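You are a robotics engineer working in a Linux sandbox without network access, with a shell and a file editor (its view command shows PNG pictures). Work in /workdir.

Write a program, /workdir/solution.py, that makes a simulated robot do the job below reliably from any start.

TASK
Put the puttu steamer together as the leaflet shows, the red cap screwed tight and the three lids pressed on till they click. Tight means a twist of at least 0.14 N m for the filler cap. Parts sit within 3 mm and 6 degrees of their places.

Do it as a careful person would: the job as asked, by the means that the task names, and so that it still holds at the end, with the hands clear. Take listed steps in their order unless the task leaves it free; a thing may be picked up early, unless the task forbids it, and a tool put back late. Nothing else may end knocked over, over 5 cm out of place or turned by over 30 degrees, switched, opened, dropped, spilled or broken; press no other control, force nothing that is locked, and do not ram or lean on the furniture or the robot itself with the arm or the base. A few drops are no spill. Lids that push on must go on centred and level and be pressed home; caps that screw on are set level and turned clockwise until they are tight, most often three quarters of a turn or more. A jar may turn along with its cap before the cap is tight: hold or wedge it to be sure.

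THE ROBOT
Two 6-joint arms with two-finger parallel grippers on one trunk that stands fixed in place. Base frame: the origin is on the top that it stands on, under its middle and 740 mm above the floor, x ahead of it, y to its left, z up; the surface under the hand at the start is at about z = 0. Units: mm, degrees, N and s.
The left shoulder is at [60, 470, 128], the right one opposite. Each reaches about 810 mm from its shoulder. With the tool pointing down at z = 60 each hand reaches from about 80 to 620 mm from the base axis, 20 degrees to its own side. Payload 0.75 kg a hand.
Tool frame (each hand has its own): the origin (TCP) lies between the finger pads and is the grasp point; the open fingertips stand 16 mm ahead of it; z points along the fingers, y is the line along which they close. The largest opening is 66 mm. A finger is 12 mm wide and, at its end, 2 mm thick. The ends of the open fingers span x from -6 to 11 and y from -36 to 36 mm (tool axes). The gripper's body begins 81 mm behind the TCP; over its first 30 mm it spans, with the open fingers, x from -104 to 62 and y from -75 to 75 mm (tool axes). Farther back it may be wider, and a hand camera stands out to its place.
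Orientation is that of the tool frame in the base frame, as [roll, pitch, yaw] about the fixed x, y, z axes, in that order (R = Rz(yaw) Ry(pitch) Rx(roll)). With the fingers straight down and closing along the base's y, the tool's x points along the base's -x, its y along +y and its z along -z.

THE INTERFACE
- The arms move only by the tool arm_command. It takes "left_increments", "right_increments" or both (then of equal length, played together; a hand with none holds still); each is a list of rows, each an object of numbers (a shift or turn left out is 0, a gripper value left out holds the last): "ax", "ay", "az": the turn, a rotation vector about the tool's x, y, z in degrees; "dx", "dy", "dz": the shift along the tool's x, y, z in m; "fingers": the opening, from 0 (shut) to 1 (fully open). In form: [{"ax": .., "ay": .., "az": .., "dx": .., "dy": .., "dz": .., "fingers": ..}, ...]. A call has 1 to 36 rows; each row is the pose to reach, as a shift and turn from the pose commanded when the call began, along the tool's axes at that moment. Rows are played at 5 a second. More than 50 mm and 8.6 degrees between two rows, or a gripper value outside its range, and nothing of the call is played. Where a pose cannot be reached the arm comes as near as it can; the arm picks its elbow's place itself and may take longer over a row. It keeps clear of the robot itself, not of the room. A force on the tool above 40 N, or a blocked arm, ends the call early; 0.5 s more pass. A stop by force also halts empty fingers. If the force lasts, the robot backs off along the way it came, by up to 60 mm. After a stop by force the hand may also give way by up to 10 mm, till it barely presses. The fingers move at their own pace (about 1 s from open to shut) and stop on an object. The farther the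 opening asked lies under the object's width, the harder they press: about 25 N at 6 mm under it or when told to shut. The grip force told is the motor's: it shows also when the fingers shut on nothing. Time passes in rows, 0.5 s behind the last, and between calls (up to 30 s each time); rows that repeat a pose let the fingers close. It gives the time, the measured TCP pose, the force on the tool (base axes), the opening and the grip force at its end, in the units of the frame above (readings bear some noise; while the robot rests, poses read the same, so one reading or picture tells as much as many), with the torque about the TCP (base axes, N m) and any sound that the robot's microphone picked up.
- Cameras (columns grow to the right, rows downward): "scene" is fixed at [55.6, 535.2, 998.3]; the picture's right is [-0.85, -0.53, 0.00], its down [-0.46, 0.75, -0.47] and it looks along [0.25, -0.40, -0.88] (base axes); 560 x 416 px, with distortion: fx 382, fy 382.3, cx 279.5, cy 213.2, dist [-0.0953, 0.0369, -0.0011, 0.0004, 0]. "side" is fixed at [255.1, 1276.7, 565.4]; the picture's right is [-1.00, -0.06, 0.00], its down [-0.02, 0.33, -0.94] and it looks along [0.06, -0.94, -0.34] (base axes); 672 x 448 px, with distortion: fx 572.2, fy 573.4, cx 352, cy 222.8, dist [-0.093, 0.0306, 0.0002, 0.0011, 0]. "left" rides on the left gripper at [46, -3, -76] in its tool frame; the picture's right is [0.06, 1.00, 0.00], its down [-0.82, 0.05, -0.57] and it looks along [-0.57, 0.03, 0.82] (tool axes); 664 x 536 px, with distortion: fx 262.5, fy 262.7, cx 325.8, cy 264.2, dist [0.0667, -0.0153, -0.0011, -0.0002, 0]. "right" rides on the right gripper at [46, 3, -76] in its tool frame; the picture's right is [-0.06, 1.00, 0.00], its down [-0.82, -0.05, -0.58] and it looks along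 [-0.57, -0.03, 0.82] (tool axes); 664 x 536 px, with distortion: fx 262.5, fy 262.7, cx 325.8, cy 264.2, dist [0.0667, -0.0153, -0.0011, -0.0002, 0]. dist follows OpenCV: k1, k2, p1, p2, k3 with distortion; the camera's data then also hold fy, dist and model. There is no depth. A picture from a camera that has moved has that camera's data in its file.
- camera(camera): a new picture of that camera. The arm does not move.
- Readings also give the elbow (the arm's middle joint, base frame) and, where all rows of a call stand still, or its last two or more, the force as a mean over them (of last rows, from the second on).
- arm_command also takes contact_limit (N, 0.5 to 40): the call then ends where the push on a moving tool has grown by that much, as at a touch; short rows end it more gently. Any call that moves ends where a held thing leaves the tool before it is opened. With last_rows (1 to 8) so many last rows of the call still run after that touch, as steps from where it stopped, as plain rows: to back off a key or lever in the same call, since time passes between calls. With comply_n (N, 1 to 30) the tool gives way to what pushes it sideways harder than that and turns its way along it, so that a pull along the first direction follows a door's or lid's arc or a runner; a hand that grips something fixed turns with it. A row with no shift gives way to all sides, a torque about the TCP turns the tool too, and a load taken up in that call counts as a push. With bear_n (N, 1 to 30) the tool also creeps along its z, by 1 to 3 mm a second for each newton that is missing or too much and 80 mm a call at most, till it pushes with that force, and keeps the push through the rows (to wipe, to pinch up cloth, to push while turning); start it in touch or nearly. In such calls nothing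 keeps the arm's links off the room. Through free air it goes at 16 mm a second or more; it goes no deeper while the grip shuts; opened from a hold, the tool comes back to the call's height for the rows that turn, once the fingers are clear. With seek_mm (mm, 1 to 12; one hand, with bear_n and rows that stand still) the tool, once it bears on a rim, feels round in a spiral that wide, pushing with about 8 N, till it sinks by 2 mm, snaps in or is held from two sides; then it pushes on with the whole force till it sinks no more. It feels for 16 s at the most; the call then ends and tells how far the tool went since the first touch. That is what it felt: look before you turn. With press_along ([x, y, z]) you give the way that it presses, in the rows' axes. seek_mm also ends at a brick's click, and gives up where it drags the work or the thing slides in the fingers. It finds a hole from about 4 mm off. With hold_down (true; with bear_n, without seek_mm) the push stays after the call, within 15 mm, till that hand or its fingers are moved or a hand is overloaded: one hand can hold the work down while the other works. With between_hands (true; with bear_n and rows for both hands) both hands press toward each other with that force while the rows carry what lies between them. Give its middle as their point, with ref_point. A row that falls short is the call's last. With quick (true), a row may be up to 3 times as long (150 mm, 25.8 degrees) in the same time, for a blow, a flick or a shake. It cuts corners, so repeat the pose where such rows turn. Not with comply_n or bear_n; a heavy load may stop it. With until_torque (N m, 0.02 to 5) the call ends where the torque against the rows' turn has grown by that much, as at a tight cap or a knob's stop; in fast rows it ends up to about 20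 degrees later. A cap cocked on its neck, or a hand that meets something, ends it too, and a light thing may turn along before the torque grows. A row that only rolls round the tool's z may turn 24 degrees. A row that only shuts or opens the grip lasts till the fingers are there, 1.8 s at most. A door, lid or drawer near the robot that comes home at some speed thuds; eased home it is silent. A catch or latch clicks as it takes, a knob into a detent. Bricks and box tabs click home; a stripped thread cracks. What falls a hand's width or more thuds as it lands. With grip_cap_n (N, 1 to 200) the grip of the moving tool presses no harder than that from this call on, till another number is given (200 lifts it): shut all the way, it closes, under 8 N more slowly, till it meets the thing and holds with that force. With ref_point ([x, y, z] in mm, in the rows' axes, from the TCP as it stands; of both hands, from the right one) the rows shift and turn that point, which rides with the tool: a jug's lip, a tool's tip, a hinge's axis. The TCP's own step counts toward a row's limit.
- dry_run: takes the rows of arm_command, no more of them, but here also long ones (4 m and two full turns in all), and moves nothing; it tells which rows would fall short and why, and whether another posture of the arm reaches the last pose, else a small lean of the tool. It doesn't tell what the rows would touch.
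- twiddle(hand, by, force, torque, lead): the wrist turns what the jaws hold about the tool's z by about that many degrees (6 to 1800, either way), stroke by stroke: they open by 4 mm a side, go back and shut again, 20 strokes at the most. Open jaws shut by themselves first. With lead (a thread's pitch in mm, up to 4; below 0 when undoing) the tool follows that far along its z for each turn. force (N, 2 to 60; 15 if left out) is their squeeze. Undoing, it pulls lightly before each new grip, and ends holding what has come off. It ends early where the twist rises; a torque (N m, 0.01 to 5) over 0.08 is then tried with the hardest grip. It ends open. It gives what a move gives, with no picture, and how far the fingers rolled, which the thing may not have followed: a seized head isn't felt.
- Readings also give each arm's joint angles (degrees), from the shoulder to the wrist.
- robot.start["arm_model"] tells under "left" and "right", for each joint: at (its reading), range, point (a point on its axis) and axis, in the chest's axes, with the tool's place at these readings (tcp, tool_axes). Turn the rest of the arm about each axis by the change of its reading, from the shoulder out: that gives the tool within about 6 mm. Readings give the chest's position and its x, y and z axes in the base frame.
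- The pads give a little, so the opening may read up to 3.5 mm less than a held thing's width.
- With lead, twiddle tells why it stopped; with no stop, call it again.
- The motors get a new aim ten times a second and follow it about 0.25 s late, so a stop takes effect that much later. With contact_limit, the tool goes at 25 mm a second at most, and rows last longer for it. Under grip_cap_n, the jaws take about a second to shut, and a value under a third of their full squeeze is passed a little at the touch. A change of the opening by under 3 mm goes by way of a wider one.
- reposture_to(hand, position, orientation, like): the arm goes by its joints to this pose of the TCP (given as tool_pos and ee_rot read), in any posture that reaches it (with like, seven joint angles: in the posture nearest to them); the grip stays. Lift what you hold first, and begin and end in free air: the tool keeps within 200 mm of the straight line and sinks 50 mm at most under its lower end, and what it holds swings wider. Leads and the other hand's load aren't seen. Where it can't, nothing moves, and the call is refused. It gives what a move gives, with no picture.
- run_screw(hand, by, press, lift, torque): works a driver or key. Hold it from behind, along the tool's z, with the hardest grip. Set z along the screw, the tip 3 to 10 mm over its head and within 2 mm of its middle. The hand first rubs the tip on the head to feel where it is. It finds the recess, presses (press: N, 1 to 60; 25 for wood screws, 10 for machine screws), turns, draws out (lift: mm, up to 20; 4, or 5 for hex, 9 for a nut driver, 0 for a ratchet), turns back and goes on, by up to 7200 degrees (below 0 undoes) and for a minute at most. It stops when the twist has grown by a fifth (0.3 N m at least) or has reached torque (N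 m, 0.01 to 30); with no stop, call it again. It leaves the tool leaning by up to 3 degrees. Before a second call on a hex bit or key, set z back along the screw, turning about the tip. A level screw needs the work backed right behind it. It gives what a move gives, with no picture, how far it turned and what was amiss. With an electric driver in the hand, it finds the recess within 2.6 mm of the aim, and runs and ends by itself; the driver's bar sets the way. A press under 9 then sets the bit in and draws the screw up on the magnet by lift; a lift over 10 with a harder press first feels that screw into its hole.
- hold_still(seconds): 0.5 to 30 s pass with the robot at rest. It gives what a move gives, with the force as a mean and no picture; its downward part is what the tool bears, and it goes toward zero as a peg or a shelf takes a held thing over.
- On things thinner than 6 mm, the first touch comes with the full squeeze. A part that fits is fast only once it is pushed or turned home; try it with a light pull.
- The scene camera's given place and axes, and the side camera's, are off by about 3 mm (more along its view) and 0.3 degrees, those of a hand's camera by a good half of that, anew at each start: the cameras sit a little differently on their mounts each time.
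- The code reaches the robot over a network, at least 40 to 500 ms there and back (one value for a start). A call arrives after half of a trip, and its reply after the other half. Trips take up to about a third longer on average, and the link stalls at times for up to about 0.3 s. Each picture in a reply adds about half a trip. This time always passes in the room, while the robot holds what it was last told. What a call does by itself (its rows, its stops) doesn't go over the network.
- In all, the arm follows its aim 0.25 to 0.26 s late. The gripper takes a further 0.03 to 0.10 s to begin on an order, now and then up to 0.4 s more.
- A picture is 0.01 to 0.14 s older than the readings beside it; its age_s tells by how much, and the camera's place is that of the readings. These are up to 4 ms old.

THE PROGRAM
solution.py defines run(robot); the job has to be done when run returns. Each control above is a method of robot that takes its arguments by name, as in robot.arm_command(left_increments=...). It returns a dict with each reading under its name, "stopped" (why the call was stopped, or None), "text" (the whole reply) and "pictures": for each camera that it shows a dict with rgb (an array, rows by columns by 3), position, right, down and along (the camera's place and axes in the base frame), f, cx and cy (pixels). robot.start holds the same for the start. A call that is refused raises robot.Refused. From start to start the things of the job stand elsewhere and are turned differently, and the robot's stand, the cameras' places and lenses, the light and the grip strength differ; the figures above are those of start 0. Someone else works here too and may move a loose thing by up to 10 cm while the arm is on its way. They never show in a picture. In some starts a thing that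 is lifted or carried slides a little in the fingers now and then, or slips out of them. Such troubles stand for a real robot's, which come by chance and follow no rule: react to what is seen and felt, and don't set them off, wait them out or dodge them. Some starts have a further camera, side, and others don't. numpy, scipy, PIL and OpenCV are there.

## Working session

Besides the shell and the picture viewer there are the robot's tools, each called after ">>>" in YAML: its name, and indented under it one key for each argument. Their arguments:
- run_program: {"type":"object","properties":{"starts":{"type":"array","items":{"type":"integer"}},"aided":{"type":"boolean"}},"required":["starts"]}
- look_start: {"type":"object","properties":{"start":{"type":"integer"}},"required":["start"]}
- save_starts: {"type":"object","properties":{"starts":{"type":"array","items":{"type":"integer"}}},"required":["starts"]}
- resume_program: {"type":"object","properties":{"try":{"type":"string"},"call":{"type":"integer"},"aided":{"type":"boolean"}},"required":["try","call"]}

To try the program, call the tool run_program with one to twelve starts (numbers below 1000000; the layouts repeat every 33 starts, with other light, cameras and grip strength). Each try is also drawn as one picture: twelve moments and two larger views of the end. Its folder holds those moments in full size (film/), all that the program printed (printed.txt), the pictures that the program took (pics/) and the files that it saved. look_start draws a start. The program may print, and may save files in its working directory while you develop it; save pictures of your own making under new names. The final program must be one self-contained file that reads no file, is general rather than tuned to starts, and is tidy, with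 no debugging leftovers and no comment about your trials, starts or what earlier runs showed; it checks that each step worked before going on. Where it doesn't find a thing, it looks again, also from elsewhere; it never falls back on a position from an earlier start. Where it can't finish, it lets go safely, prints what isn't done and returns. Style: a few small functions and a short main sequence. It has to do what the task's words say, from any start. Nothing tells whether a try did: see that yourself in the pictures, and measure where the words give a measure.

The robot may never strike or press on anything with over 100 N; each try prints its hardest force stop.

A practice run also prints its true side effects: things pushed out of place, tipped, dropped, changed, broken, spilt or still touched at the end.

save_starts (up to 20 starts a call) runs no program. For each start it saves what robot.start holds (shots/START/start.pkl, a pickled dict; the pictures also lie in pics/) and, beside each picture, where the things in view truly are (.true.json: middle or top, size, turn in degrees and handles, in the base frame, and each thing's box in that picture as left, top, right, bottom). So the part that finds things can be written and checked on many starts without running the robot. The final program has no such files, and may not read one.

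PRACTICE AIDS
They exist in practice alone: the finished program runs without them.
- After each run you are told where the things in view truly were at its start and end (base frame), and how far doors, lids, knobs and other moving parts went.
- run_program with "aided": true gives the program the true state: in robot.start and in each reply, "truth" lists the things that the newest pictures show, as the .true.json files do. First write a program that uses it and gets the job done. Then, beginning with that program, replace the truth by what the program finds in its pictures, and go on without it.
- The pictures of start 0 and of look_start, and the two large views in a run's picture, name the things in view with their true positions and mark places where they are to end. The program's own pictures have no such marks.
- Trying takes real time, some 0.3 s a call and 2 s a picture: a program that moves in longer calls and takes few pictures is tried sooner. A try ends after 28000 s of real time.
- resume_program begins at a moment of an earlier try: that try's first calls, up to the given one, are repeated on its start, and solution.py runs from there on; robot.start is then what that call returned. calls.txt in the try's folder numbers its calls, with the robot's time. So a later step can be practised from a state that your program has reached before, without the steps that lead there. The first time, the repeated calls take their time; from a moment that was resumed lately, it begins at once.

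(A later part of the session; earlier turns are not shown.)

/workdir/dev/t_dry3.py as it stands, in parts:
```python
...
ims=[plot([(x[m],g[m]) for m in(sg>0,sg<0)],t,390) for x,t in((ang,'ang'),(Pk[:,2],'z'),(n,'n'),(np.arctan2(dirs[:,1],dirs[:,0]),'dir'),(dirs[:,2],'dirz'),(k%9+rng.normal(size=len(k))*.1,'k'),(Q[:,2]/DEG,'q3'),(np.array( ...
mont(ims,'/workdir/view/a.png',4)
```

>>> run_program:
  starts: [122,123,124,125,126,127,128,129,130,131,132,133]

```text
start 122: the program ran to its end; ended at 1110 s after 543 calls; force stops 0; side effects: none; picture: runs/023_start122/film.png
truly, at the start (base frame, mm): puttu steamer middle [322.0, 5.0, 50.0], turned -90.0 degrees; puttu tube middle [238.0, 369.0, 75.0], turned 80.0 degrees; stemmed sieve middle [316.0, -344.0, 56.0], turned 101.0 degrees; coir grip middle [151.0, 282.0, 28.0], turned -1.0 degrees; puttu tube middle [438.0, 447.0, 75.0], turned -126.0 degrees; stemmed sieve middle [145.0, -325.0, 44.0], turned -25.0 degrees; coir grip middle [503.0, 352.0, 26.0], turned 49.0 degrees; puttu tube middle [360.0, 206.0, 75.0], turned -14.0 degrees; stemmed sieve middle [449.0, -305.0, 56.0], turned -149.0 degrees; coir grip middle [165.0, 58.0, 20.0], turned -35.0 degrees; filler cap middle [184.0, -172.0, 22.0], turned -32.0 degrees; vented lid middle [335.0, -185.0, 28.0], turned 75.0 degrees; vented lid middle [436.0, -389.0, 28.0], turned -157.0 degrees; vented lid middle [290.0, -448.0, 25.0], turned 86.0 degrees; sieve board middle [322.0, -295.0, 6.0], turned -90.0 degrees; tube board middle [320.0, 303.0, 6.0], turned -90.0 degrees
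truly, at the end (base frame, mm): puttu steamer middle [320.0, 10.0, 50.0], turned -91.0 degrees; puttu tube middle [294.0, 56.0, 145.0], turned 61.0 degrees; stemmed sieve middle [372.0, 10.0, 144.0], turned -116.0 degrees; coir grip middle [294.0, 55.0, 138.0], turned 137.0 degrees; puttu tube middle [293.0, -35.0, 145.0], turned 164.0 degrees; stemmed sieve middle [294.0, -35.0, 144.0], turned -145.0 degrees; coir grip middle [372.0, 9.0, 138.0], turned 8.0 degrees; puttu tube middle [372.0, 10.0, 145.0], turned -34.0 degrees; stemmed sieve middle [295.0, 56.0, 144.0], turned -129.0 degrees; coir grip middle [293.0, -36.0, 138.0], turned -20.0 degrees; filler cap middle [320.0, 10.0, 92.0], turned -34.0 degrees; vented lid middle [293.0, -35.0, 211.0], turned 98.0 degrees; vented lid middle [372.0, 10.0, 211.0], turned 124.0 degrees; vented lid middle [294.0, 56.0, 211.0], turned -101.0 degrees; tube board middle [320.0, 303.0, 6.0], turned -90.0 degrees; sieve board middle [322.0, -295.0, 6.0], turned -90.0 degrees
Looking again: the lid is not where it was
The steamer is put together.

start 123: the program ran to its end; ended at 1527 s after 757 calls; force stops 0; side effects: none; picture: runs/023_start123/film.png
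truly, at the start (base frame, mm): puttu steamer middle [322.0, 55.0, 50.0], turned -90.0 degrees; puttu tube middle [624.0, 364.0, 28.0], turned -100.0 degrees; stemmed sieve middle [83.0, -254.0, 13.0], turned 84.0 degrees; coir grip middle [222.0, 456.0, 32.0], turned -29.0 degrees; puttu tube middle [412.0, 253.0, 75.0], turned 104.0 degrees; stemmed sieve middle [236.0, -461.0, 13.0], turned -45.0 degrees; coir grip middle [281.0, 302.0, 32.0], turned -144.0 degrees; puttu tube middle [314.0, 417.0, 75.0], turned 59.0 degrees; stemmed sieve middle [376.0, -235.0, 56.0], turned 156.0 degrees; coir grip middle [419.0, 533.0, 20.0], turned 82.0 degrees; filler cap middle [117.0, -181.0, 10.0], turned 165.0 degrees; vented lid middle [269.0, -122.0, 28.0], turned -95.0 degrees; vented lid middle [415.0, -147.0, 28.0], turned -3.0 degrees; vented lid middle [357.0, -432.0, 16.0], turned -104.0 degrees; tube board middle [322.0, 355.0, 6.0], turned -90.0 degrees; sieve board middle [322.0, -245.0, 6.0], turned -90.0 degrees
truly, at the end (base frame, mm): puttu steamer middle [321.0, 54.0, 50.0], turned -90.0 degrees; puttu tube middle [295.0, 99.0, 145.0], turned -62.0 degrees; stemmed sieve middle [294.0, 99.0, 144.0], turned 95.0 degrees; coir grip middle [295.0, 99.0, 138.0], turned 71.0 degrees; puttu tube middle [294.0, 9.0, 145.0], turned 76.0 degrees; stemmed sieve middle [294.0, 9.0, 144.0], turned 49.0 degrees; coir grip middle [372.0, 53.0, 138.0], turned -159.0 degrees; puttu tube middle [373.0, 53.0, 145.0], turned 30.0 degrees; stemmed sieve middle [372.0, 54.0, 144.0], turned -141.0 degrees; coir grip middle [295.0, 9.0, 138.0], turned -38.0 degrees; filler cap middle [321.0, 54.0, 92.0], turned 153.0 degrees; vented lid middle [295.0, 99.0, 211.0],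 turned -124.0 degrees; vented lid middle [373.0, 53.0, 211.0], turned -81.0 degrees; vented lid middle [294.0, 9.0, 211.0], turned -16.0 degrees; tube board middle [322.0, 355.0, 6.0], turned -90.0 degrees; sieve board middle [322.0, -245.0, 6.0], turned -90.0 degrees
Looking again: the cap is not where it was
Looking again: the hand does not get to the lid
Looking again: a pose lies out of reach
The steamer is put together.

start 124: the program ran to its end; ended at 1766 s after 735 calls; force stops 0; side effects: none; picture: runs/023_start124/film.png
truly, at the start (base frame, mm): puttu steamer middle [369.0, -33.0, 50.0], turned -5.0 degrees; puttu tube middle [652.0, 383.0, 27.0], turned -86.0 degrees; stemmed sieve middle [572.0, -558.0, 13.0], turned 36.0 degrees; coir grip middle [322.0, 378.0, 32.0], turned 163.0 degrees; puttu tube middle [495.0, 241.0, 75.0], turned -50.0 degrees; stemmed sieve middle [599.0, -358.0, 13.0], turned 103.0 degrees; coir grip middle [226.0, 401.0, 29.0], turned 57.0 degrees; puttu tube middle [179.0, 73.0, 63.0], turned -93.0 degrees; stemmed sieve middle [259.0, -332.0, 56.0], turned -30.0 degrees; coir grip middle [188.0, 210.0, 28.0], turned 104.0 degrees; filler cap middle [197.0, -421.0, 10.0], turned 109.0 degrees; vented lid middle [332.0, -444.0, 28.0], turned 89.0 degrees; vented lid middle [374.0, -190.0, 25.0], turned -107.0 degrees; vented lid middle [272.0, -249.0, 28.0], turned 74.0 degrees; tube board middle [361.0, 257.0, 6.0], turned -90.0 degrees; steamer leaflet middle [642.0, -45.0, 133.0], turned -90.0 degrees
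truly, at the end (base frame, mm): puttu steamer middle [366.0, -37.0, 50.0], turned -5.0 degrees; puttu tube middle [370.0, 15.0, 145.0], turned -100.0 degrees; stemmed sieve middle [318.0, -59.0, 144.0], turned -153.0 degrees; coir grip middle [319.0, -58.0, 138.0], turned -140.0 degrees; puttu tube middle [408.0, -67.0, 145.0], turned -76.0 degrees; stemmed sieve middle [409.0, -66.0, 144.0], turned -178.0 degrees; coir grip middle [371.0, 15.0, 138.0], turned -112.0 degrees; puttu tube middle [319.0, -58.0, 145.0], turned -116.0 degrees; stemmed sieve middle [371.0, 15.0, 144.0], turned 85.0 degrees; coir grip middle [408.0, -67.0, 138.0], turned 104.0 degrees; filler cap middle [366.0, -37.0, 92.0], turned 136.0 degrees; vented lid middle [370.0, 15.0, 211.0], turned 34.0 degrees; vented lid middle [319.0, -58.0, 211.0], turned 144.0 degrees; vented lid middle [408.0, -67.0, 211.0], turned 44.0 degrees; sieve board middle [372.0, -345.0, 6.0], turned -90.0 degrees; tube board middle [361.0, 257.0, 6.0], turned -90.0 degrees
Looking again: a part has slipped from the fingers
Looking again: stopped in row 14 (right hand): the held thing left the tool; the commanded pose is now the measured one
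The steamer is put together.

start 125: the program ran to its end; ended at 1055 s after 525 calls; force stops 0; side effects: none; picture: runs/023_start125/film.png
truly, at the start (base frame, mm): puttu steamer middle [364.0, 13.0, 50.0], turned -89.0 degrees; puttu tube middle [377.0, 326.0, 75.0], turned -97.0 degrees; stemmed sieve middle [388.0, -175.0, 56.0], turned 127.0 degrees; coir grip middle [356.0, 410.0, 32.0], turned -8.0 degrees; puttu tube middle [131.0, 248.0, 63.0], turned -107.0 degrees; stemmed sieve middle [188.0, -395.0, 56.0], turned -51.0 degrees; coir grip middle [172.0, 93.0, 20.0], turned 95.0 degrees; puttu tube middle [276.0, 200.0, 75.0], turned -174.0 degrees; stemmed sieve middle [226.0, -302.0, 56.0], turned 45.0 degrees; coir grip middle [492.0, 368.0, 28.0], turned 164.0 degrees; filler cap middle [149.0, -53.0, 10.0], turned -26.0 degrees; vented lid middle [145.0, -183.0, 22.0], turned -117.0 degrees; vented lid middle [423.0, -458.0, 23.0], turned -106.0 degrees; vented lid middle [311.0, -449.0, 25.0], turned -13.0 degrees; tube board middle [322.0, 305.0, 6.0], turned -90.0 degrees; steamer leaflet middle [592.0, 5.0, 133.0], turned -90.0 degrees
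truly, at the end (base frame, mm): puttu steamer middle [358.0, 23.0, 50.0], turned -92.0 degrees; puttu tube middle [331.0, -21.0, 145.0], turned -129.0 degrees; stemmed sieve middle [333.0, 68.0, 144.0], turned 119.0 degrees; coir grip middle [333.0, 69.0, 138.0], turned -49.0 degrees; puttu tube middle [333.0, 69.0, 145.0], turned -87.0 degrees; stemmed sieve middle [331.0, -22.0, 144.0], turned 100.0 degrees; coir grip middle [331.0, -22.0, 138.0], turned 73.0 degrees; puttu tube middle [410.0, 21.0, 145.0], turned 164.0 degrees; stemmed sieve middle [410.0, 21.0, 144.0], turned 162.0 degrees; coir grip middle [409.0, 21.0, 138.0], turned 122.0 degrees; vented lid middle [333.0, 69.0, 211.0], turned -57.0 degrees; vented lid middle [331.0, -21.0, 211.0], turned 1.0 degrees; vented lid middle [410.0, 21.0, 211.0], turned 140.0 degrees; tube board middle [322.0, 305.0, 6.0], turned -90.0 degrees; sieve board middle [322.0, -295.0, 6.0], turned -90.0 degrees
The steamer is put together.

start 126: the program ran to its end; ended at 1189 s after 602 calls; force stops 0; side effects: none; picture: runs/023_start126/film.png
truly, at the start (base frame, mm): puttu steamer middle [400.0, 50.0, 50.0], turned -91.0 degrees; puttu tube middle [335.0, 646.0, 28.0], turned 180.0 degrees; stemmed sieve middle [274.0, -345.0, 56.0], turned -144.0 degrees; coir grip middle [416.0, 356.0, 32.0], turned 155.0 degrees; puttu tube middle [384.0, 252.0, 75.0], turned 171.0 degrees; stemmed sieve middle [445.0, -247.0, 56.0], turned -173.0 degrees; coir grip middle [169.0, 231.0, 20.0], turned 60.0 degrees; puttu tube middle [659.0, 406.0, 28.0], turned 90.0 degrees; stemmed sieve middle [295.0, -214.0, 56.0], turned 50.0 degrees; coir grip middle [228.0, 392.0, 32.0], turned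 -25.0 degrees; filler cap middle [187.0, -208.0, 10.0], turned -113.0 degrees; vented lid middle [542.0, -321.0, 23.0], turned -70.0 degrees; vented lid middle [352.0, -328.0, 28.0], turned 87.0 degrees; vented lid middle [350.0, -428.0, 24.0], turned -110.0 degrees; sieve board middle [364.0, -268.0, 6.0], turned -86.0 degrees; tube board middle [372.0, 355.0, 6.0], turned -90.0 degrees
truly, at the end (base frame, mm): puttu steamer middle [395.0, 52.0, 50.0], turned -92.0 degrees; puttu tube middle [448.0, 50.0, 145.0], turned -2.0 degrees; stemmed sieve middle [447.0, 50.0, 144.0], turned -7.0 degrees; coir grip middle [367.0, 8.0, 138.0], turned 124.0 degrees; puttu tube middle [368.0, 8.0, 145.0], turned 146.0 degrees; stemmed sieve middle [372.0, 98.0, 144.0], turned -97.0 degrees; coir grip middle [449.0, 50.0, 138.0], turned -26.0 degrees; puttu tube middle [371.0, 98.0, 145.0], turned -1.0 degrees; stemmed sieve middle [367.0, 8.0, 144.0], turned 37.0 degrees; coir grip middle [372.0, 99.0, 138.0], turned 82.0 degrees; filler cap middle [395.0, 52.0, 92.0], turned -60.0 degrees; vented lid middle [371.0, 98.0, 211.0], turned -18.0 degrees; vented lid middle [448.0, 50.0, 211.0], turned 4.0 degrees; vented lid middle [368.0, 8.0, 211.0], turned 12.0 degrees; tube board middle [372.0, 355.0, 6.0], turned -90.0 degrees; sieve board middle [364.0, -268.0, 6.0], turned -86.0 degrees
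Looking again: the lid is not where it was
The steamer is put together.

start 127: the program ran to its end; ended at 1201 s after 588 calls; force stops 0; side effects: none; picture: runs/023_start127/film.png
truly, at the start (base frame, mm): puttu steamer middle [409.0, -41.0, 50.0], turned -89.0 degrees; puttu tube middle [173.0, 149.0, 63.0], turned -124.0 degrees; stemmed sieve middle [225.0, -113.0, 44.0], turned 111.0 degrees; coir grip middle [364.0, 143.0, 32.0], turned -5.0 degrees; puttu tube middle [315.0, 438.0, 63.0], turned 130.0 degrees; stemmed sieve middle [398.0, -381.0, 56.0], turned 28.0 degrees; coir grip middle [319.0, 330.0, 32.0], turned -40.0 degrees; puttu tube middle [417.0, 352.0, 75.0], turned 78.0 degrees; stemmed sieve middle [370.0, -530.0, 44.0], turned -62.0 degrees; coir grip middle [206.0, 349.0, 29.0], turned 101.0 degrees; filler cap middle [227.0, -345.0, 22.0], turned -120.0 degrees; vented lid middle [318.0, -259.0, 28.0], turned -64.0 degrees; vented lid middle [232.0, -434.0, 28.0], turned 130.0 degrees; vented lid middle [473.0, -441.0, 28.0], turned -91.0 degrees; tube board middle [372.0, 255.0, 6.0], turned -90.0 degrees; steamer leaflet middle [645.0, -24.0, 133.0], turned -91.0 degrees
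truly, at the end (base frame, mm): puttu steamer middle [401.0, -44.0, 50.0], turned -93.0 degrees; puttu tube middle [372.0, -88.0, 145.0], turned -157.0 degrees; stemmed sieve middle [376.0, 2.0, 144.0], turned 130.0 degrees; coir grip middle [373.0, -87.0, 138.0], turned 89.0 degrees; puttu tube middle [376.0, 2.0, 145.0], turned 89.0 degrees; stemmed sieve middle [453.0, -47.0, 144.0], turned 165.0 degrees; coir grip middle [452.0, -47.0, 138.0], turned -76.0 degrees; puttu tube middle [453.0, -46.0, 145.0], turned 16.0 degrees; stemmed sieve middle [372.0, -88.0, 144.0], turned -2.0 degrees; coir grip middle [376.0, 3.0, 138.0], turned -131.0 degrees; vented lid middle [453.0, -46.0, 211.0], turned -106.0 degrees; vented lid middle [372.0, -88.0, 211.0], turned 32.0 degrees; vented lid middle [376.0, 2.0, 211.0], turned -76.0 degrees; sieve board middle [372.0, -345.0, 6.0], turned -90.0 degrees; tube board middle [372.0, 255.0, 6.0], turned -90.0 degrees
Looking again: the coir grip is not where it was
The steamer is put together.

start 128: the program ran to its end; ended at 1446 s after 704 calls; force stops 0; side effects: none; picture: runs/023_start128/film.png
truly, at the start (base frame, mm): puttu steamer middle [372.0, 55.0, 50.0], turned -90.0 degrees; puttu tube middle [399.0, 438.0, 75.0], turned 172.0 degrees; stemmed sieve middle [438.0, -427.0, 44.0], turned -59.0 degrees; coir grip middle [182.0, 243.0, 20.0], turned -99.0 degrees; puttu tube middle [279.0, 540.0, 63.0], turned -75.0 degrees; stemmed sieve middle [294.0, -273.0, 56.0], turned -14.0 degrees; coir grip middle [427.0, 305.0, 32.0], turned -25.0 degrees; puttu tube middle [650.0, 364.0, 28.0], turned -86.0 degrees; stemmed sieve middle [381.0, -472.0, 13.0], turned 137.0 degrees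; coir grip middle [212.0, 52.0, 20.0], turned 108.0 degrees; filler cap middle [230.0, -120.0, 22.0], turned -29.0 degrees; vented lid middle [474.0, -303.0, 28.0], turned 156.0 degrees; vented lid middle [187.0, -211.0, 21.0], turned 71.0 degrees; vented lid middle [260.0, -365.0, 28.0], turned -130.0 degrees; sieve board middle [372.0, -245.0, 6.0], turned -90.0 degrees; tube board middle [372.0, 355.0, 6.0], turned -90.0 degrees
truly, at the end (base frame, mm): puttu steamer middle [426.0, 49.0, 50.0], turned -100.0 degrees; puttu tube middle [392.0, 10.0, 145.0], turned 132.0 degrees; stemmed sieve middle [476.0, 40.0, 144.0], turned 11.0 degrees; coir grip middle [408.0, 98.0, 138.0], turned -158.0 degrees; puttu tube middle [476.0, 40.0, 145.0], turned 106.0 degrees; stemmed sieve middle [408.0, 98.0, 144.0], turned 32.0 degrees; coir grip middle [476.0, 41.0, 138.0], turned -85.0 degrees; puttu tube middle [408.0, 98.0, 145.0], turned -106.0 degrees; stemmed sieve middle [392.0, 9.0, 144.0], turned -117.0 degrees; coir grip middle [391.0, 9.0, 138.0], turned 77.0 degrees; filler cap middle [426.0, 49.0, 92.0], turned -70.0 degrees; vented lid middle [476.0, 40.0, 211.0], turned 73.0 degrees; vented lid middle [408.0, 98.0, 211.0], turned 120.0 degrees; vented lid middle [392.0, 10.0, 211.0], turned 153.0 degrees; tube board middle [372.0, 355.0, 6.0], turned -90.0 degrees; sieve board middle [372.0, -245.0, 6.0], turned -90.0 degrees
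Looking again: the pot is not where it was
The steamer is put together.

start 129: the program ran to its end; ended at 978 s after 526 calls; force stops 0; side effects: none; picture: runs/023_start129/film.png
truly, at the start (base frame, mm): puttu steamer middle [375.0, -92.0, 50.0], turned -90.0 degrees; puttu tube middle [346.0, 322.0, 75.0], turned -12.0 degrees; stemmed sieve middle [359.0, -480.0, 56.0], turned -83.0 degrees; coir grip middle [233.0, 252.0, 32.0], turned 21.0 degrees; puttu tube middle [397.0, 105.0, 75.0], turned 93.0 degrees; stemmed sieve middle [276.0, -514.0, 56.0], turned -139.0 degrees; coir grip middle [451.0, 213.0, 32.0], turned 98.0 degrees; puttu tube middle [634.0, 286.0, 28.0], turned 82.0 degrees; stemmed sieve middle [483.0, -495.0, 56.0], turned 86.0 degrees; coir grip middle [173.0, 4.0, 20.0], turned 162.0 degrees; filler cap middle [189.0, -379.0, 10.0], turned 65.0 degrees; vented lid middle [200.0, -111.0, 16.0], turned 8.0 degrees; vented lid middle [222.0, -298.0, 28.0], turned -157.0 degrees; vented lid middle [259.0, -432.0, 28.0], turned 87.0 degrees; tube board middle [340.0, 231.0, 6.0], turned -99.0 degrees; steamer leaflet middle [642.0, -95.0, 133.0], turned -90.0 degrees
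truly, at the end (base frame, mm): puttu steamer middle [375.0, -92.0, 50.0], turned -91.0 degrees; puttu tube middle [427.0, -93.0, 145.0], turned 47.0 degrees; stemmed sieve middle [428.0, -93.0, 144.0], turned -33.0 degrees; coir grip middle [350.0, -48.0, 138.0], turned -71.0 degrees; puttu tube middle [348.0, -137.0, 145.0], turned 82.0 degrees; stemmed sieve middle [349.0, -137.0, 144.0], turned -88.0 degrees; coir grip middle [427.0, -93.0, 138.0], turned 37.0 degrees; puttu tube middle [350.0, -47.0, 145.0], turned 53.0 degrees; stemmed sieve middle [349.0, -48.0, 144.0], turned 144.0 degrees; coir grip middle [348.0, -137.0, 138.0], turned 140.0 degrees; filler cap middle [375.0, -92.0, 92.0], turned 50.0 degrees; vented lid middle [427.0, -93.0, 211.0], turned -4.0 degrees; vented lid middle [350.0, -47.0, 211.0], turned 111.0 degrees; vented lid middle [348.0, -137.0, 211.0], turned 125.0 degrees; sieve board middle [372.0, -395.0, 6.0], turned -90.0 degrees; tube board middle [340.0, 231.0, 6.0], turned -99.0 degrees
The steamer is put together.

start 130: the program ran to its end; ended at 1579 s after 731 calls; force stops 0; side effects: none; picture: runs/023_start130/film.png
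truly, at the start (base frame, mm): puttu steamer middle [370.0, -45.0, 50.0], turned -93.0 degrees; puttu tube middle [340.0, 361.0, 75.0], turned 67.0 degrees; stemmed sieve middle [556.0, -325.0, 44.0], turned 10.0 degrees; coir grip middle [431.0, 168.0, 32.0], turned -179.0 degrees; puttu tube middle [81.0, 180.0, 27.0], turned 87.0 degrees; stemmed sieve middle [515.0, -561.0, 13.0], turned 0.0 degrees; coir grip middle [537.0, 372.0, 29.0], turned -52.0 degrees; puttu tube middle [519.0, 217.0, 75.0], turned 3.0 degrees; stemmed sieve middle [415.0, -267.0, 56.0], turned 98.0 degrees; coir grip middle [326.0, 194.0, 32.0], turned 178.0 degrees; filler cap middle [227.0, -97.0, 10.0], turned 96.0 degrees; vented lid middle [330.0, -471.0, 28.0], turned 117.0 degrees; vented lid middle [298.0, -362.0, 28.0], turned -123.0 degrees; vented lid middle [208.0, -238.0, 25.0], turned -83.0 degrees; tube board middle [372.0, 255.0, 6.0], turned -90.0 degrees; steamer leaflet middle [645.0, -44.0, 133.0], turned -89.0 degrees
truly, at the end (base frame, mm): puttu steamer middle [369.0, -47.0, 50.0], turned -92.0 degrees; puttu tube middle [421.0, -49.0, 145.0], turned -3.0 degrees; stemmed sieve middle [345.0, -1.0, 144.0], turned 50.0 degrees; coir grip middle [422.0, -49.0, 138.0], turned -99.0 degrees; puttu tube middle [345.0, -1.0, 145.0], turned 101.0 degrees; stemmed sieve middle [341.0, -91.0, 144.0], turned -121.0 degrees; coir grip middle [342.0, -91.0, 138.0], turned -103.0 degrees; puttu tube middle [341.0, -91.0, 145.0], turned -30.0 degrees; stemmed sieve middle [421.0, -49.0, 144.0], turned 111.0 degrees; coir grip middle [345.0, -1.0, 138.0], turned 166.0 degrees; filler cap middle [369.0, -47.0, 92.0], turned 125.0 degrees; vented lid middle [341.0, -91.0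, 211.0], turned 142.0 degrees; vented lid middle [421.0, -49.0, 211.0], turned 170.0 degrees; vented lid middle [345.0, -1.0, 211.0], turned -159.0 degrees; sieve board middle [372.0, -345.0, 6.0], turned -90.0 degrees; tube board middle [372.0, 255.0, 6.0], turned -90.0 degrees
Looking again: a part has slipped from the fingers
Looking again: there is no free way
Looking again: the lid sits badly in the fingers
The steamer is put together.

start 131: the program ran to its end; ended at 971 s after 522 calls; force stops 0; side effects: none; picture: runs/023_start131/film.png
truly, at the start (base frame, mm): puttu steamer middle [303.0, -94.0, 50.0], turned -158.0 degrees; puttu tube middle [291.0, 293.0, 75.0], turned -144.0 degrees; stemmed sieve middle [497.0, -387.0, 56.0], turned 174.0 degrees; coir grip middle [329.0, 388.0, 20.0], turned 67.0 degrees; puttu tube middle [476.0, 210.0, 75.0], turned 83.0 degrees; stemmed sieve middle [502.0, -570.0, 44.0], turned 170.0 degrees; coir grip middle [313.0, 137.0, 32.0], turned 131.0 degrees; puttu tube middle [447.0, 113.0, 75.0], turned -90.0 degrees; stemmed sieve middle [384.0, -576.0, 44.0], turned 168.0 degrees; coir grip middle [201.0, 189.0, 28.0], turned -10.0 degrees; filler cap middle [270.0, -538.0, 22.0], turned -106.0 degrees; vented lid middle [263.0, -326.0, 28.0], turned 47.0 degrees; vented lid middle [452.0, -493.0, 28.0], turned 103.0 degrees; vented lid middle [229.0, -463.0, 28.0], turned -178.0 degrees; tube board middle [372.0, 205.0, 6.0], turned -90.0 degrees; sieve board middle [372.0, -395.0, 6.0], turned -90.0 degrees
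truly, at the end (base frame, mm): puttu steamer middle [302.0, -95.0, 50.0], turned -158.0 degrees; puttu tube middle [334.0, -55.0, 145.0], turned -172.0 degrees; stemmed sieve middle [250.0, -89.0, 144.0], turned -130.0 degrees; coir grip middle [334.0, -55.0, 138.0], turned -90.0 degrees; puttu tube middle [250.0, -87.0, 145.0], turned 35.0 degrees; stemmed sieve middle [322.0, -145.0, 144.0], turned -127.0 degrees; coir grip middle [250.0, -87.0, 138.0], turned 94.0 degrees; puttu tube middle [321.0, -144.0, 145.0], turned -146.0 degrees; stemmed sieve middle [334.0, -54.0, 144.0], turned -107.0 degrees; coir grip middle [320.0, -144.0, 138.0], turned -27.0 degrees; filler cap middle [302.0, -95.0, 92.0], turned 1.0 degrees; vented lid middle [250.0, -87.0, 211.0], turned 68.0 degrees; vented lid middle [334.0, -55.0, 211.0], turned 156.0 degrees; vented lid middle [321.0, -144.0, 211.0], turned 145.0 degrees; sieve board middle [372.0, -395.0, 6.0], turned -90.0 degrees; tube board middle [372.0, 205.0, 6.0], turned -90.0 degrees
The steamer is put together.

start 132: the program ran to its end; ended at 2093 s after 886 calls; force stops 0; side effects: none; picture: runs/023_start132/film.png
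truly, at the start (base frame, mm): puttu steamer middle [324.0, -46.0, 50.0], turned 162.0 degrees; puttu tube middle [377.0, 431.0, 63.0], turned 50.0 degrees; stemmed sieve middle [294.0, -336.0, 56.0], turned -153.0 degrees; coir grip middle [232.0, 405.0, 28.0], turned -43.0 degrees; puttu tube middle [438.0, 142.0, 75.0], turned -165.0 degrees; stemmed sieve middle [303.0, -527.0, 44.0], turned -105.0 degrees; coir grip middle [365.0, 255.0, 32.0], turned -70.0 degrees; puttu tube middle [675.0, 263.0, 28.0], turned -92.0 degrees; stemmed sieve middle [406.0, -262.0, 56.0], turned 156.0 degrees; coir grip middle [196.0, 164.0, 27.0], turned 34.0 degrees; filler cap middle [220.0, -373.0, 22.0], turned 179.0 degrees; vented lid middle [307.0, -453.0, 28.0], turned -95.0 degrees; vented lid middle [552.0, -344.0, 16.0], turned -149.0 degrees; vented lid middle [408.0, -527.0, 22.0], turned 39.0 degrees; tube board middle [372.0, 255.0, 6.0], turned -90.0 degrees; sieve board middle [367.0, -354.0, 6.0], turned -89.0 degrees
truly, at the end (base frame, mm): puttu steamer middle [322.0, -48.0, 50.0], turned 161.0 degrees; puttu tube middle [288.0, -9.0, 145.0], turned -12.0 degrees; stemmed sieve middle [372.0, -39.0, 144.0], turned -64.0 degrees; coir grip middle [288.0, -8.0, 138.0], turned 124.0 degrees; puttu tube middle [305.0, -98.0, 145.0], turned 167.0 degrees; stemmed sieve middle [305.0, -97.0, 144.0], turned 166.0 degrees; coir grip middle [373.0, -38.0, 138.0], turned -116.0 degrees; puttu tube middle [373.0, -38.0, 145.0], turned 18.0 degrees; stemmed sieve middle [289.0, -10.0, 144.0], turned -161.0 degrees; coir grip middle [305.0, -98.0, 138.0], turned -20.0 degrees; filler cap middle [322.0, -48.0, 92.0], turned -165.0 degrees; vented lid middle [305.0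, -98.0, 211.0], turned -119.0 degrees; vented lid middle [373.0, -38.0, 211.0], turned -40.0 degrees; vented lid middle [288.0, -9.0, 211.0], turned 139.0 degrees; sieve board middle [367.0, -354.0, 6.0], turned -89.0 degrees; tube board middle [372.0, 255.0, 6.0], turned -90.0 degrees
Looking again: the tube has shifted in the fingers
Looking again: a part has slipped from the fingers
Looking again: a pose lies out of reach
Looking again: the lid does not go on
The steamer is put together.

start 133: the program ran to its end; ended at 989 s after 506 calls; force stops 0; side effects: none; picture: runs/023_start133/film.png
truly, at the start (base frame, mm): puttu steamer middle [367.0, -94.0, 50.0], turned -93.0 degrees; puttu tube middle [448.0, 111.0, 75.0], turned -127.0 degrees; stemmed sieve middle [488.0, -525.0, 56.0], turned -42.0 degrees; coir grip middle [264.0, 215.0, 32.0], turned -5.0 degrees; puttu tube middle [468.0, 290.0, 75.0], turned 63.0 degrees; stemmed sieve middle [333.0, -470.0, 56.0], turned -175.0 degrees; coir grip middle [386.0, 385.0, 20.0], turned 81.0 degrees; puttu tube middle [367.0, 198.0, 75.0], turned -91.0 degrees; stemmed sieve middle [341.0, -559.0, 44.0], turned -42.0 degrees; coir grip middle [178.0, 50.0, 20.0], turned -131.0 degrees; filler cap middle [221.0, -317.0, 22.0], turned 11.0 degrees; vented lid middle [218.0, -396.0, 28.0], turned 146.0 degrees; vented lid middle [417.0, -422.0, 28.0], turned 78.0 degrees; vented lid middle [200.0, -219.0, 16.0], turned 109.0 degrees; tube board middle [372.0, 205.0, 6.0], turned -90.0 degrees; steamer leaflet middle [647.0, -90.0, 133.0], turned -89.0 degrees
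truly, at the end (base frame, mm): puttu steamer middle [364.0, -98.0, 50.0], turned -94.0 degrees; puttu tube middle [335.0, -142.0, 145.0], turned 139.0 degrees; stemmed sieve middle [341.0, -52.0, 144.0], turned 27.0 degrees; coir grip middle [416.0, -103.0, 138.0], turned 62.0 degrees; puttu tube middle [416.0, -102.0, 145.0], turned 119.0 degrees; stemmed sieve middle [335.0, -143.0, 144.0], turned -124.0 degrees; coir grip middle [341.0, -52.0, 138.0], turned -48.0 degrees; puttu tube middle [341.0, -52.0, 145.0], turned -115.0 degrees; stemmed sieve middle [416.0, -102.0, 144.0], turned 25.0 degrees; coir grip middle [334.0, -142.0, 138.0], turned -154.0 degrees; filler cap middle [364.0, -98.0, 92.0], turned 1.0 degrees; vented lid middle [335.0, -142.0, 211.0], turned 74.0 degrees; vented lid middle [341.0, -52.0, 211.0], turned 125.0 degrees; vented lid middle [416.0, -102.0, 211.0], turned 96.0 degrees; sieve board middle [371.0, -392.0, 6.0], turned -90.0 degrees; tube board middle [372.0, 205.0, 6.0], turned -90.0 degrees
The steamer is put together.
```

```bash
cd /workdir && cmp solution.py bak/solution_run023.py && ls runs/023_start128 runs/023_start128/film | head -30 && head -c 1500 runs/023_start128/calls.txt && for s in $(seq 122 133); do echo -n "$s snaps: "; grep -c -i 'snap' runs/023_start$s/calls.txt; done
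```

```text
runs/023_start128:
calls.txt
film
film.png
pics
printed.txt
solution.py

runs/023_start128/film:
00_0s.png
01_47s.png
02_94s.png
03_170s.png
04_245s.png
05_359s.png
06_495s.png
07_686s.png
08_942s.png
09_1100s.png
10_1286s.png
11_1446s.png
1 1.1 s arm_command
2 5.5 s arm_command
3 6.7 s arm_command
4 9.3 s arm_command
5 14.6 s arm_command
6 14.8 s camera
7 18.2 s arm_command
8 18.4 s camera
9 21.8 s arm_command
10 21.9 s camera
11 25.5 s arm_command
12 25.7 s camera
13 30.8 s arm_command
14 30.9 s camera
15 35.1 s arm_command
16 35.3 s camera
17 39.4 s arm_command
18 39.5 s camera
19 44.1 s arm_command
20 44.3 s camera
21 46.9 s arm_command
22 47.1 s camera
23 50.3 s arm_command
24 50.4 s camera
25 56.2 s arm_command
26 61.5 s arm_command
27 61.7 s camera
28 65.0 s arm_command
29 65.2 s camera
30 68.6 s arm_command
31 68.8 s camera
32 72.4 s arm_command
33 72.5 s camera
34 77.5 s arm_command
35 77.7 s camera
36 81.9 s arm_command
37 82.1 s camera
38 86.1 s arm_command
39 86.2 s camera
40 90.9 s arm_command
41 91.0 s camera
42 93.6 s arm_command
43 93.8 s camera
44 97.0 s arm_command
45 97.2 s camera
46 103.0 s arm_command
47 136.4 s arm_command
48 140.6 s arm_command
49 140.7 s camera
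50 142.8 s arm_command
51 143.0 s camera
52 144.5 s arm_command
53 146.4 s arm_command
54 148.7 s arm_command
55 150.2 s arm_command
56 152.6 s arm_command
57 152.7 s camera
58 155.5 s arm_command
59 157.8 s arm_command
60 157.9 s camera
61 161.1 s arm_command
62 163.1 s arm_command
63 167.2 s arm_command
64 167.4 s camera
65 169.9 s arm_command
66 172.4 s arm_command
67 174.1 s arm_command
68 175.6 s arm_command
69 178.3 s arm_command
70 179.6 s arm_command
71 179.8 s camera
72 181.1 s arm_command
73 184.9 s arm_command
74 188.6 122 snaps: 0
123 snaps: 0
124 snaps: 0
125 snaps: 0
126 snaps: 0
127 snaps: 0
128 snaps: 0
129 snaps: 0
130 snaps: 0
131 snaps: 0
132 snaps: 0
133 snaps: 0
```

View /workdir/runs/023_start128/film.png

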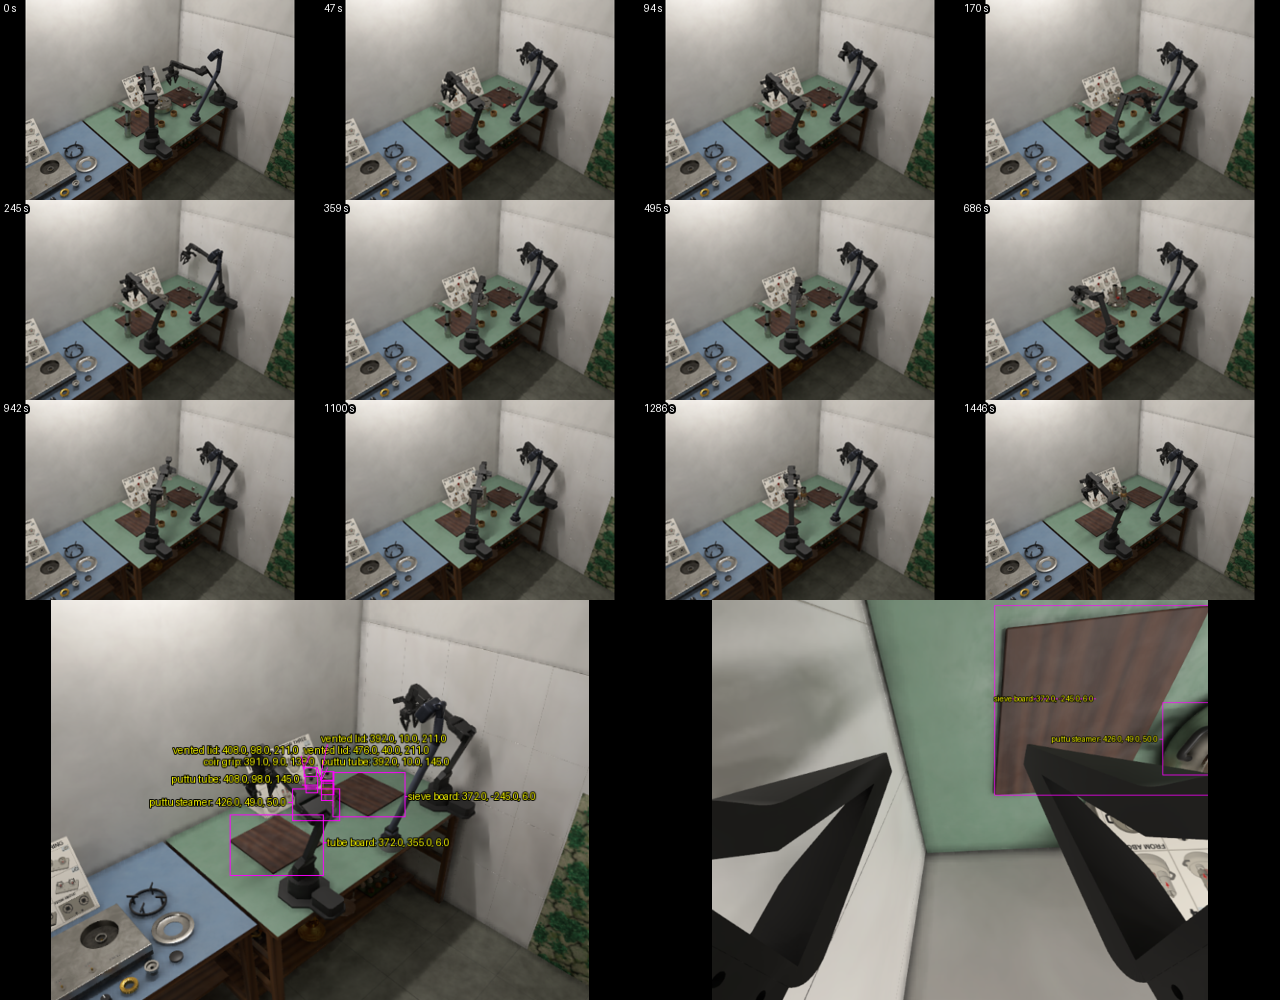

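```bash
cd /workdir && ls runs/023_start128/pics | grep png | sed -n 18,32p | tr '\n' ' '; echo; python3 - <<'EOF'
import glob,cv2,numpy as np,os
def tile(fs,cols,size,out,labels):
    ims=[]
    for f,l in zip(fs,labels):
        im=cv2.imread(f);im=cv2.resize(im,(size,int(size*im.shape[0]/im.shape[1])),interpolation=cv2.INTER_AREA);cv2.putText(im,l,(4,16),0,.55,(0,255,255),2);ims.append(im)
    while len(ims)%cols: ims.append(ims[0]*0)
    cv2.imwrite(out,np.vstack([np.hstack(ims[i:i+cols]) for i in range(0,len(ims),cols)]))
fs=[sorted(glob.glob('runs/023_start%d/pics/*.png'%s),key=lambda f:int(os.path.basename(f).split('_')[0]))[-1] for s in range(122,134)]
tile(fs,4,420,'view/a.png',[f.split('/')[1][4:]+' '+os.path.basename(f)[:-4] for f in fs])
fs=sorted(glob.glob('runs/023_start128/film/*.png'))[2:5]
print(cv2.imread(fs[0]).shape)
tile(fs,3,540,'view/b.png',[os.path.basename(f) for f in fs])
EOF
```

```text
042_right.png 045_right.png 047_right.png 050_right.png 052_right.png 055_right.png 057_right.png 063_left.png 065_left.png 073_left.png 076_left.png 081_left.png 090_left.png 097_left.png 099_left.png 
(400, 640, 3)
```

View /workdir/view/a.png

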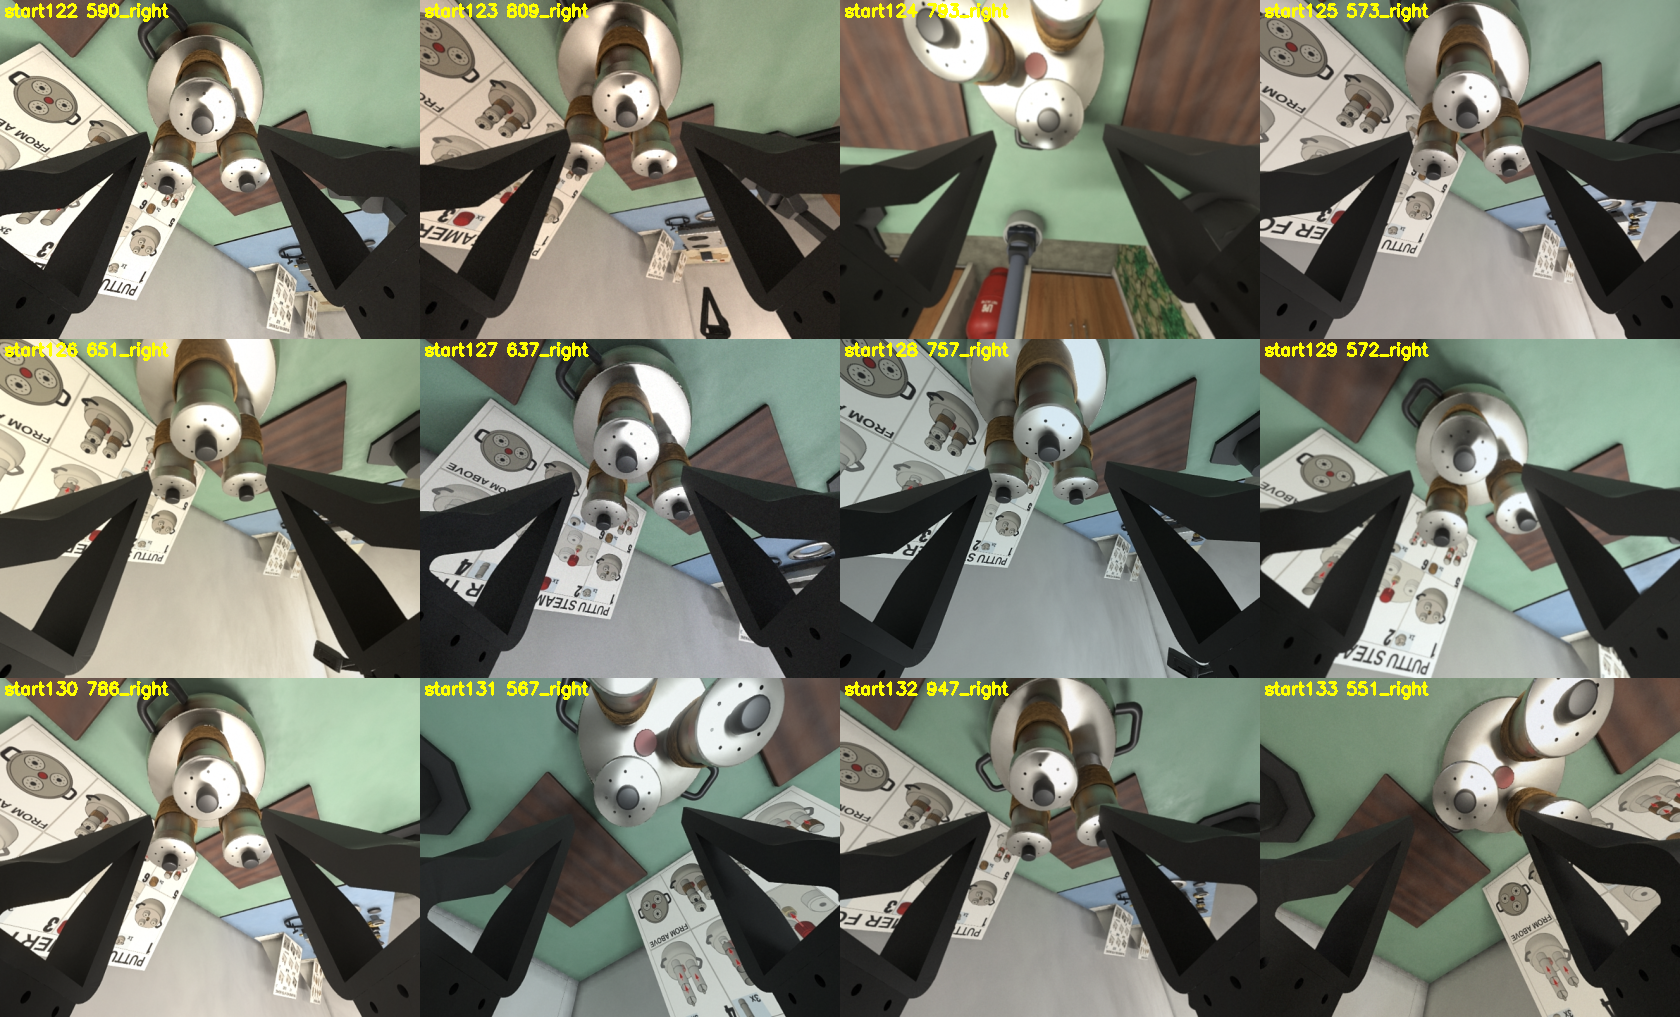

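```bash
cd /workdir && cat > dev/tile.py <<'EOF'
import glob,cv2,numpy as np,os
def pics(run): return sorted(glob.glob('/workdir/runs/%s/pics/*.png'%run),key=lambda f:int(os.path.basename(f).split('_')[0]))
def tile(fs,cols,size,out='/workdir/view/a.png'):
    ims=[]
    for f in fs:
        im=cv2.imread(f);im=cv2.resize(im,(size,int(size*536/664)),interpolation=cv2.INTER_AREA);cv2.putText(im,f.split('/')[-3][9:]+' '+os.path.basename(f)[:-4],(4,16),0,.55,(0,255,255),2);ims.append(im)
    while len(ims)%cols: ims.append(ims[0]*0)
    cv2.imwrite(out,np.vstack([np.hstack(ims[i:i+cols]) for i in range(0,len(ims),cols)]))
EOF
cd dev && python3 - <<'EOF'
from tile import *
a=pics('023_start125');b=pics('023_start127');c=pics('023_start128')
print([os.path.basename(f)[:-4] for f in c[20:40]])
tile([a[-k] for k in (30,26,22,18,10,3)]+[b[-k] for k in (30,26,22,18,10,3)],6,280)
tile(c[26:34],4,400,'/workdir/view/b.png')
EOF
```

```text
['050_right', '052_right', '055_right', '057_right', '063_left', '065_left', '073_left', '076_left', '081_left', '090_left', '097_left', '099_left', '102_left', '104_left', '106_left', '109_left', '111_left', '113_left', '115_left', '118_left']
```

View /workdir/view/a.png

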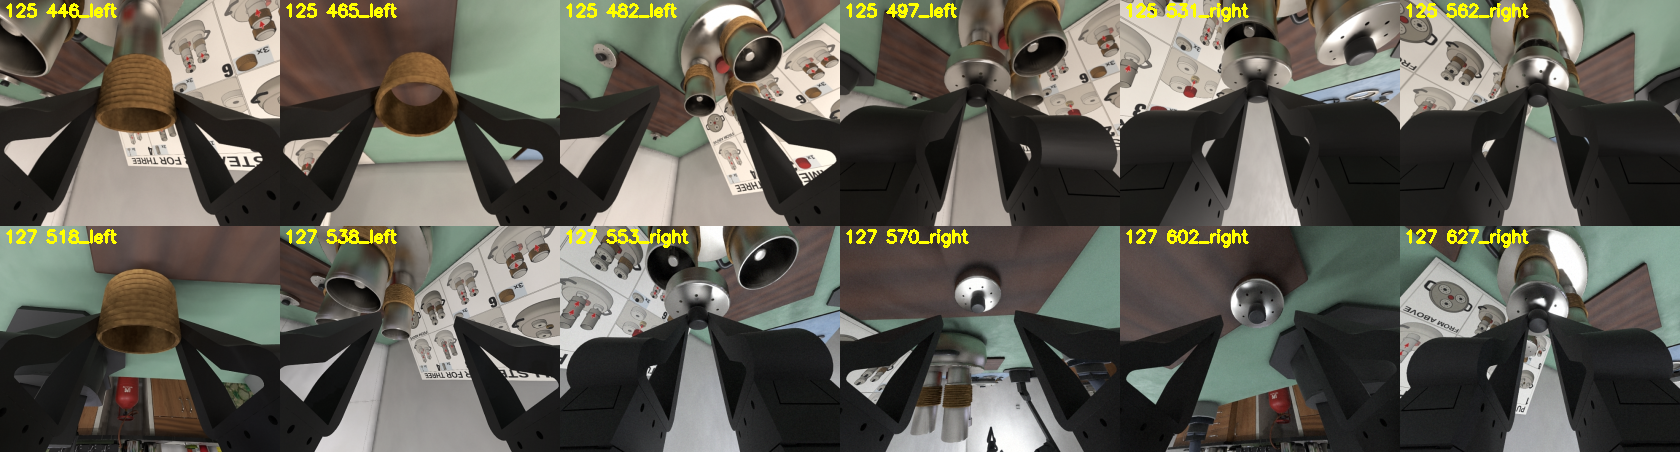

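View /workdir/view/b.png

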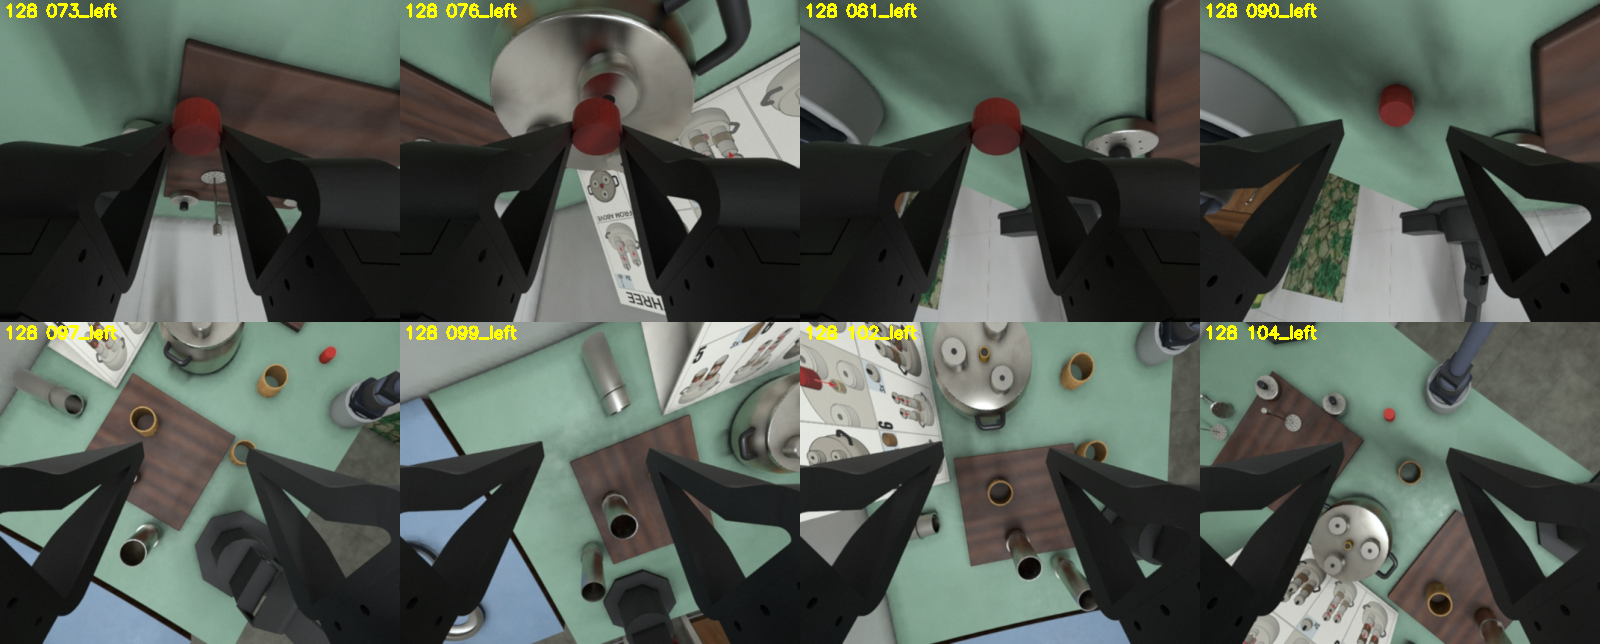

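```bash
cd /workdir/dev && python3 - <<'EOF'
from tile import *
b=pics('023_start127')
def red(f):
    im=cv2.imread(f).astype(float)[:260]+3
    return ((im[...,2]/im[...,1]>2)&(im[...,2]/im[...,0]>1.6)&(im[...,0]/im[...,1]>.8)).sum()
late=[f for f in b[-60:]]
sel=sorted(sorted(late,key=red)[-6:],key=b.index)
tile(sel,3,480)
EOF
```

```text
(no output)
```

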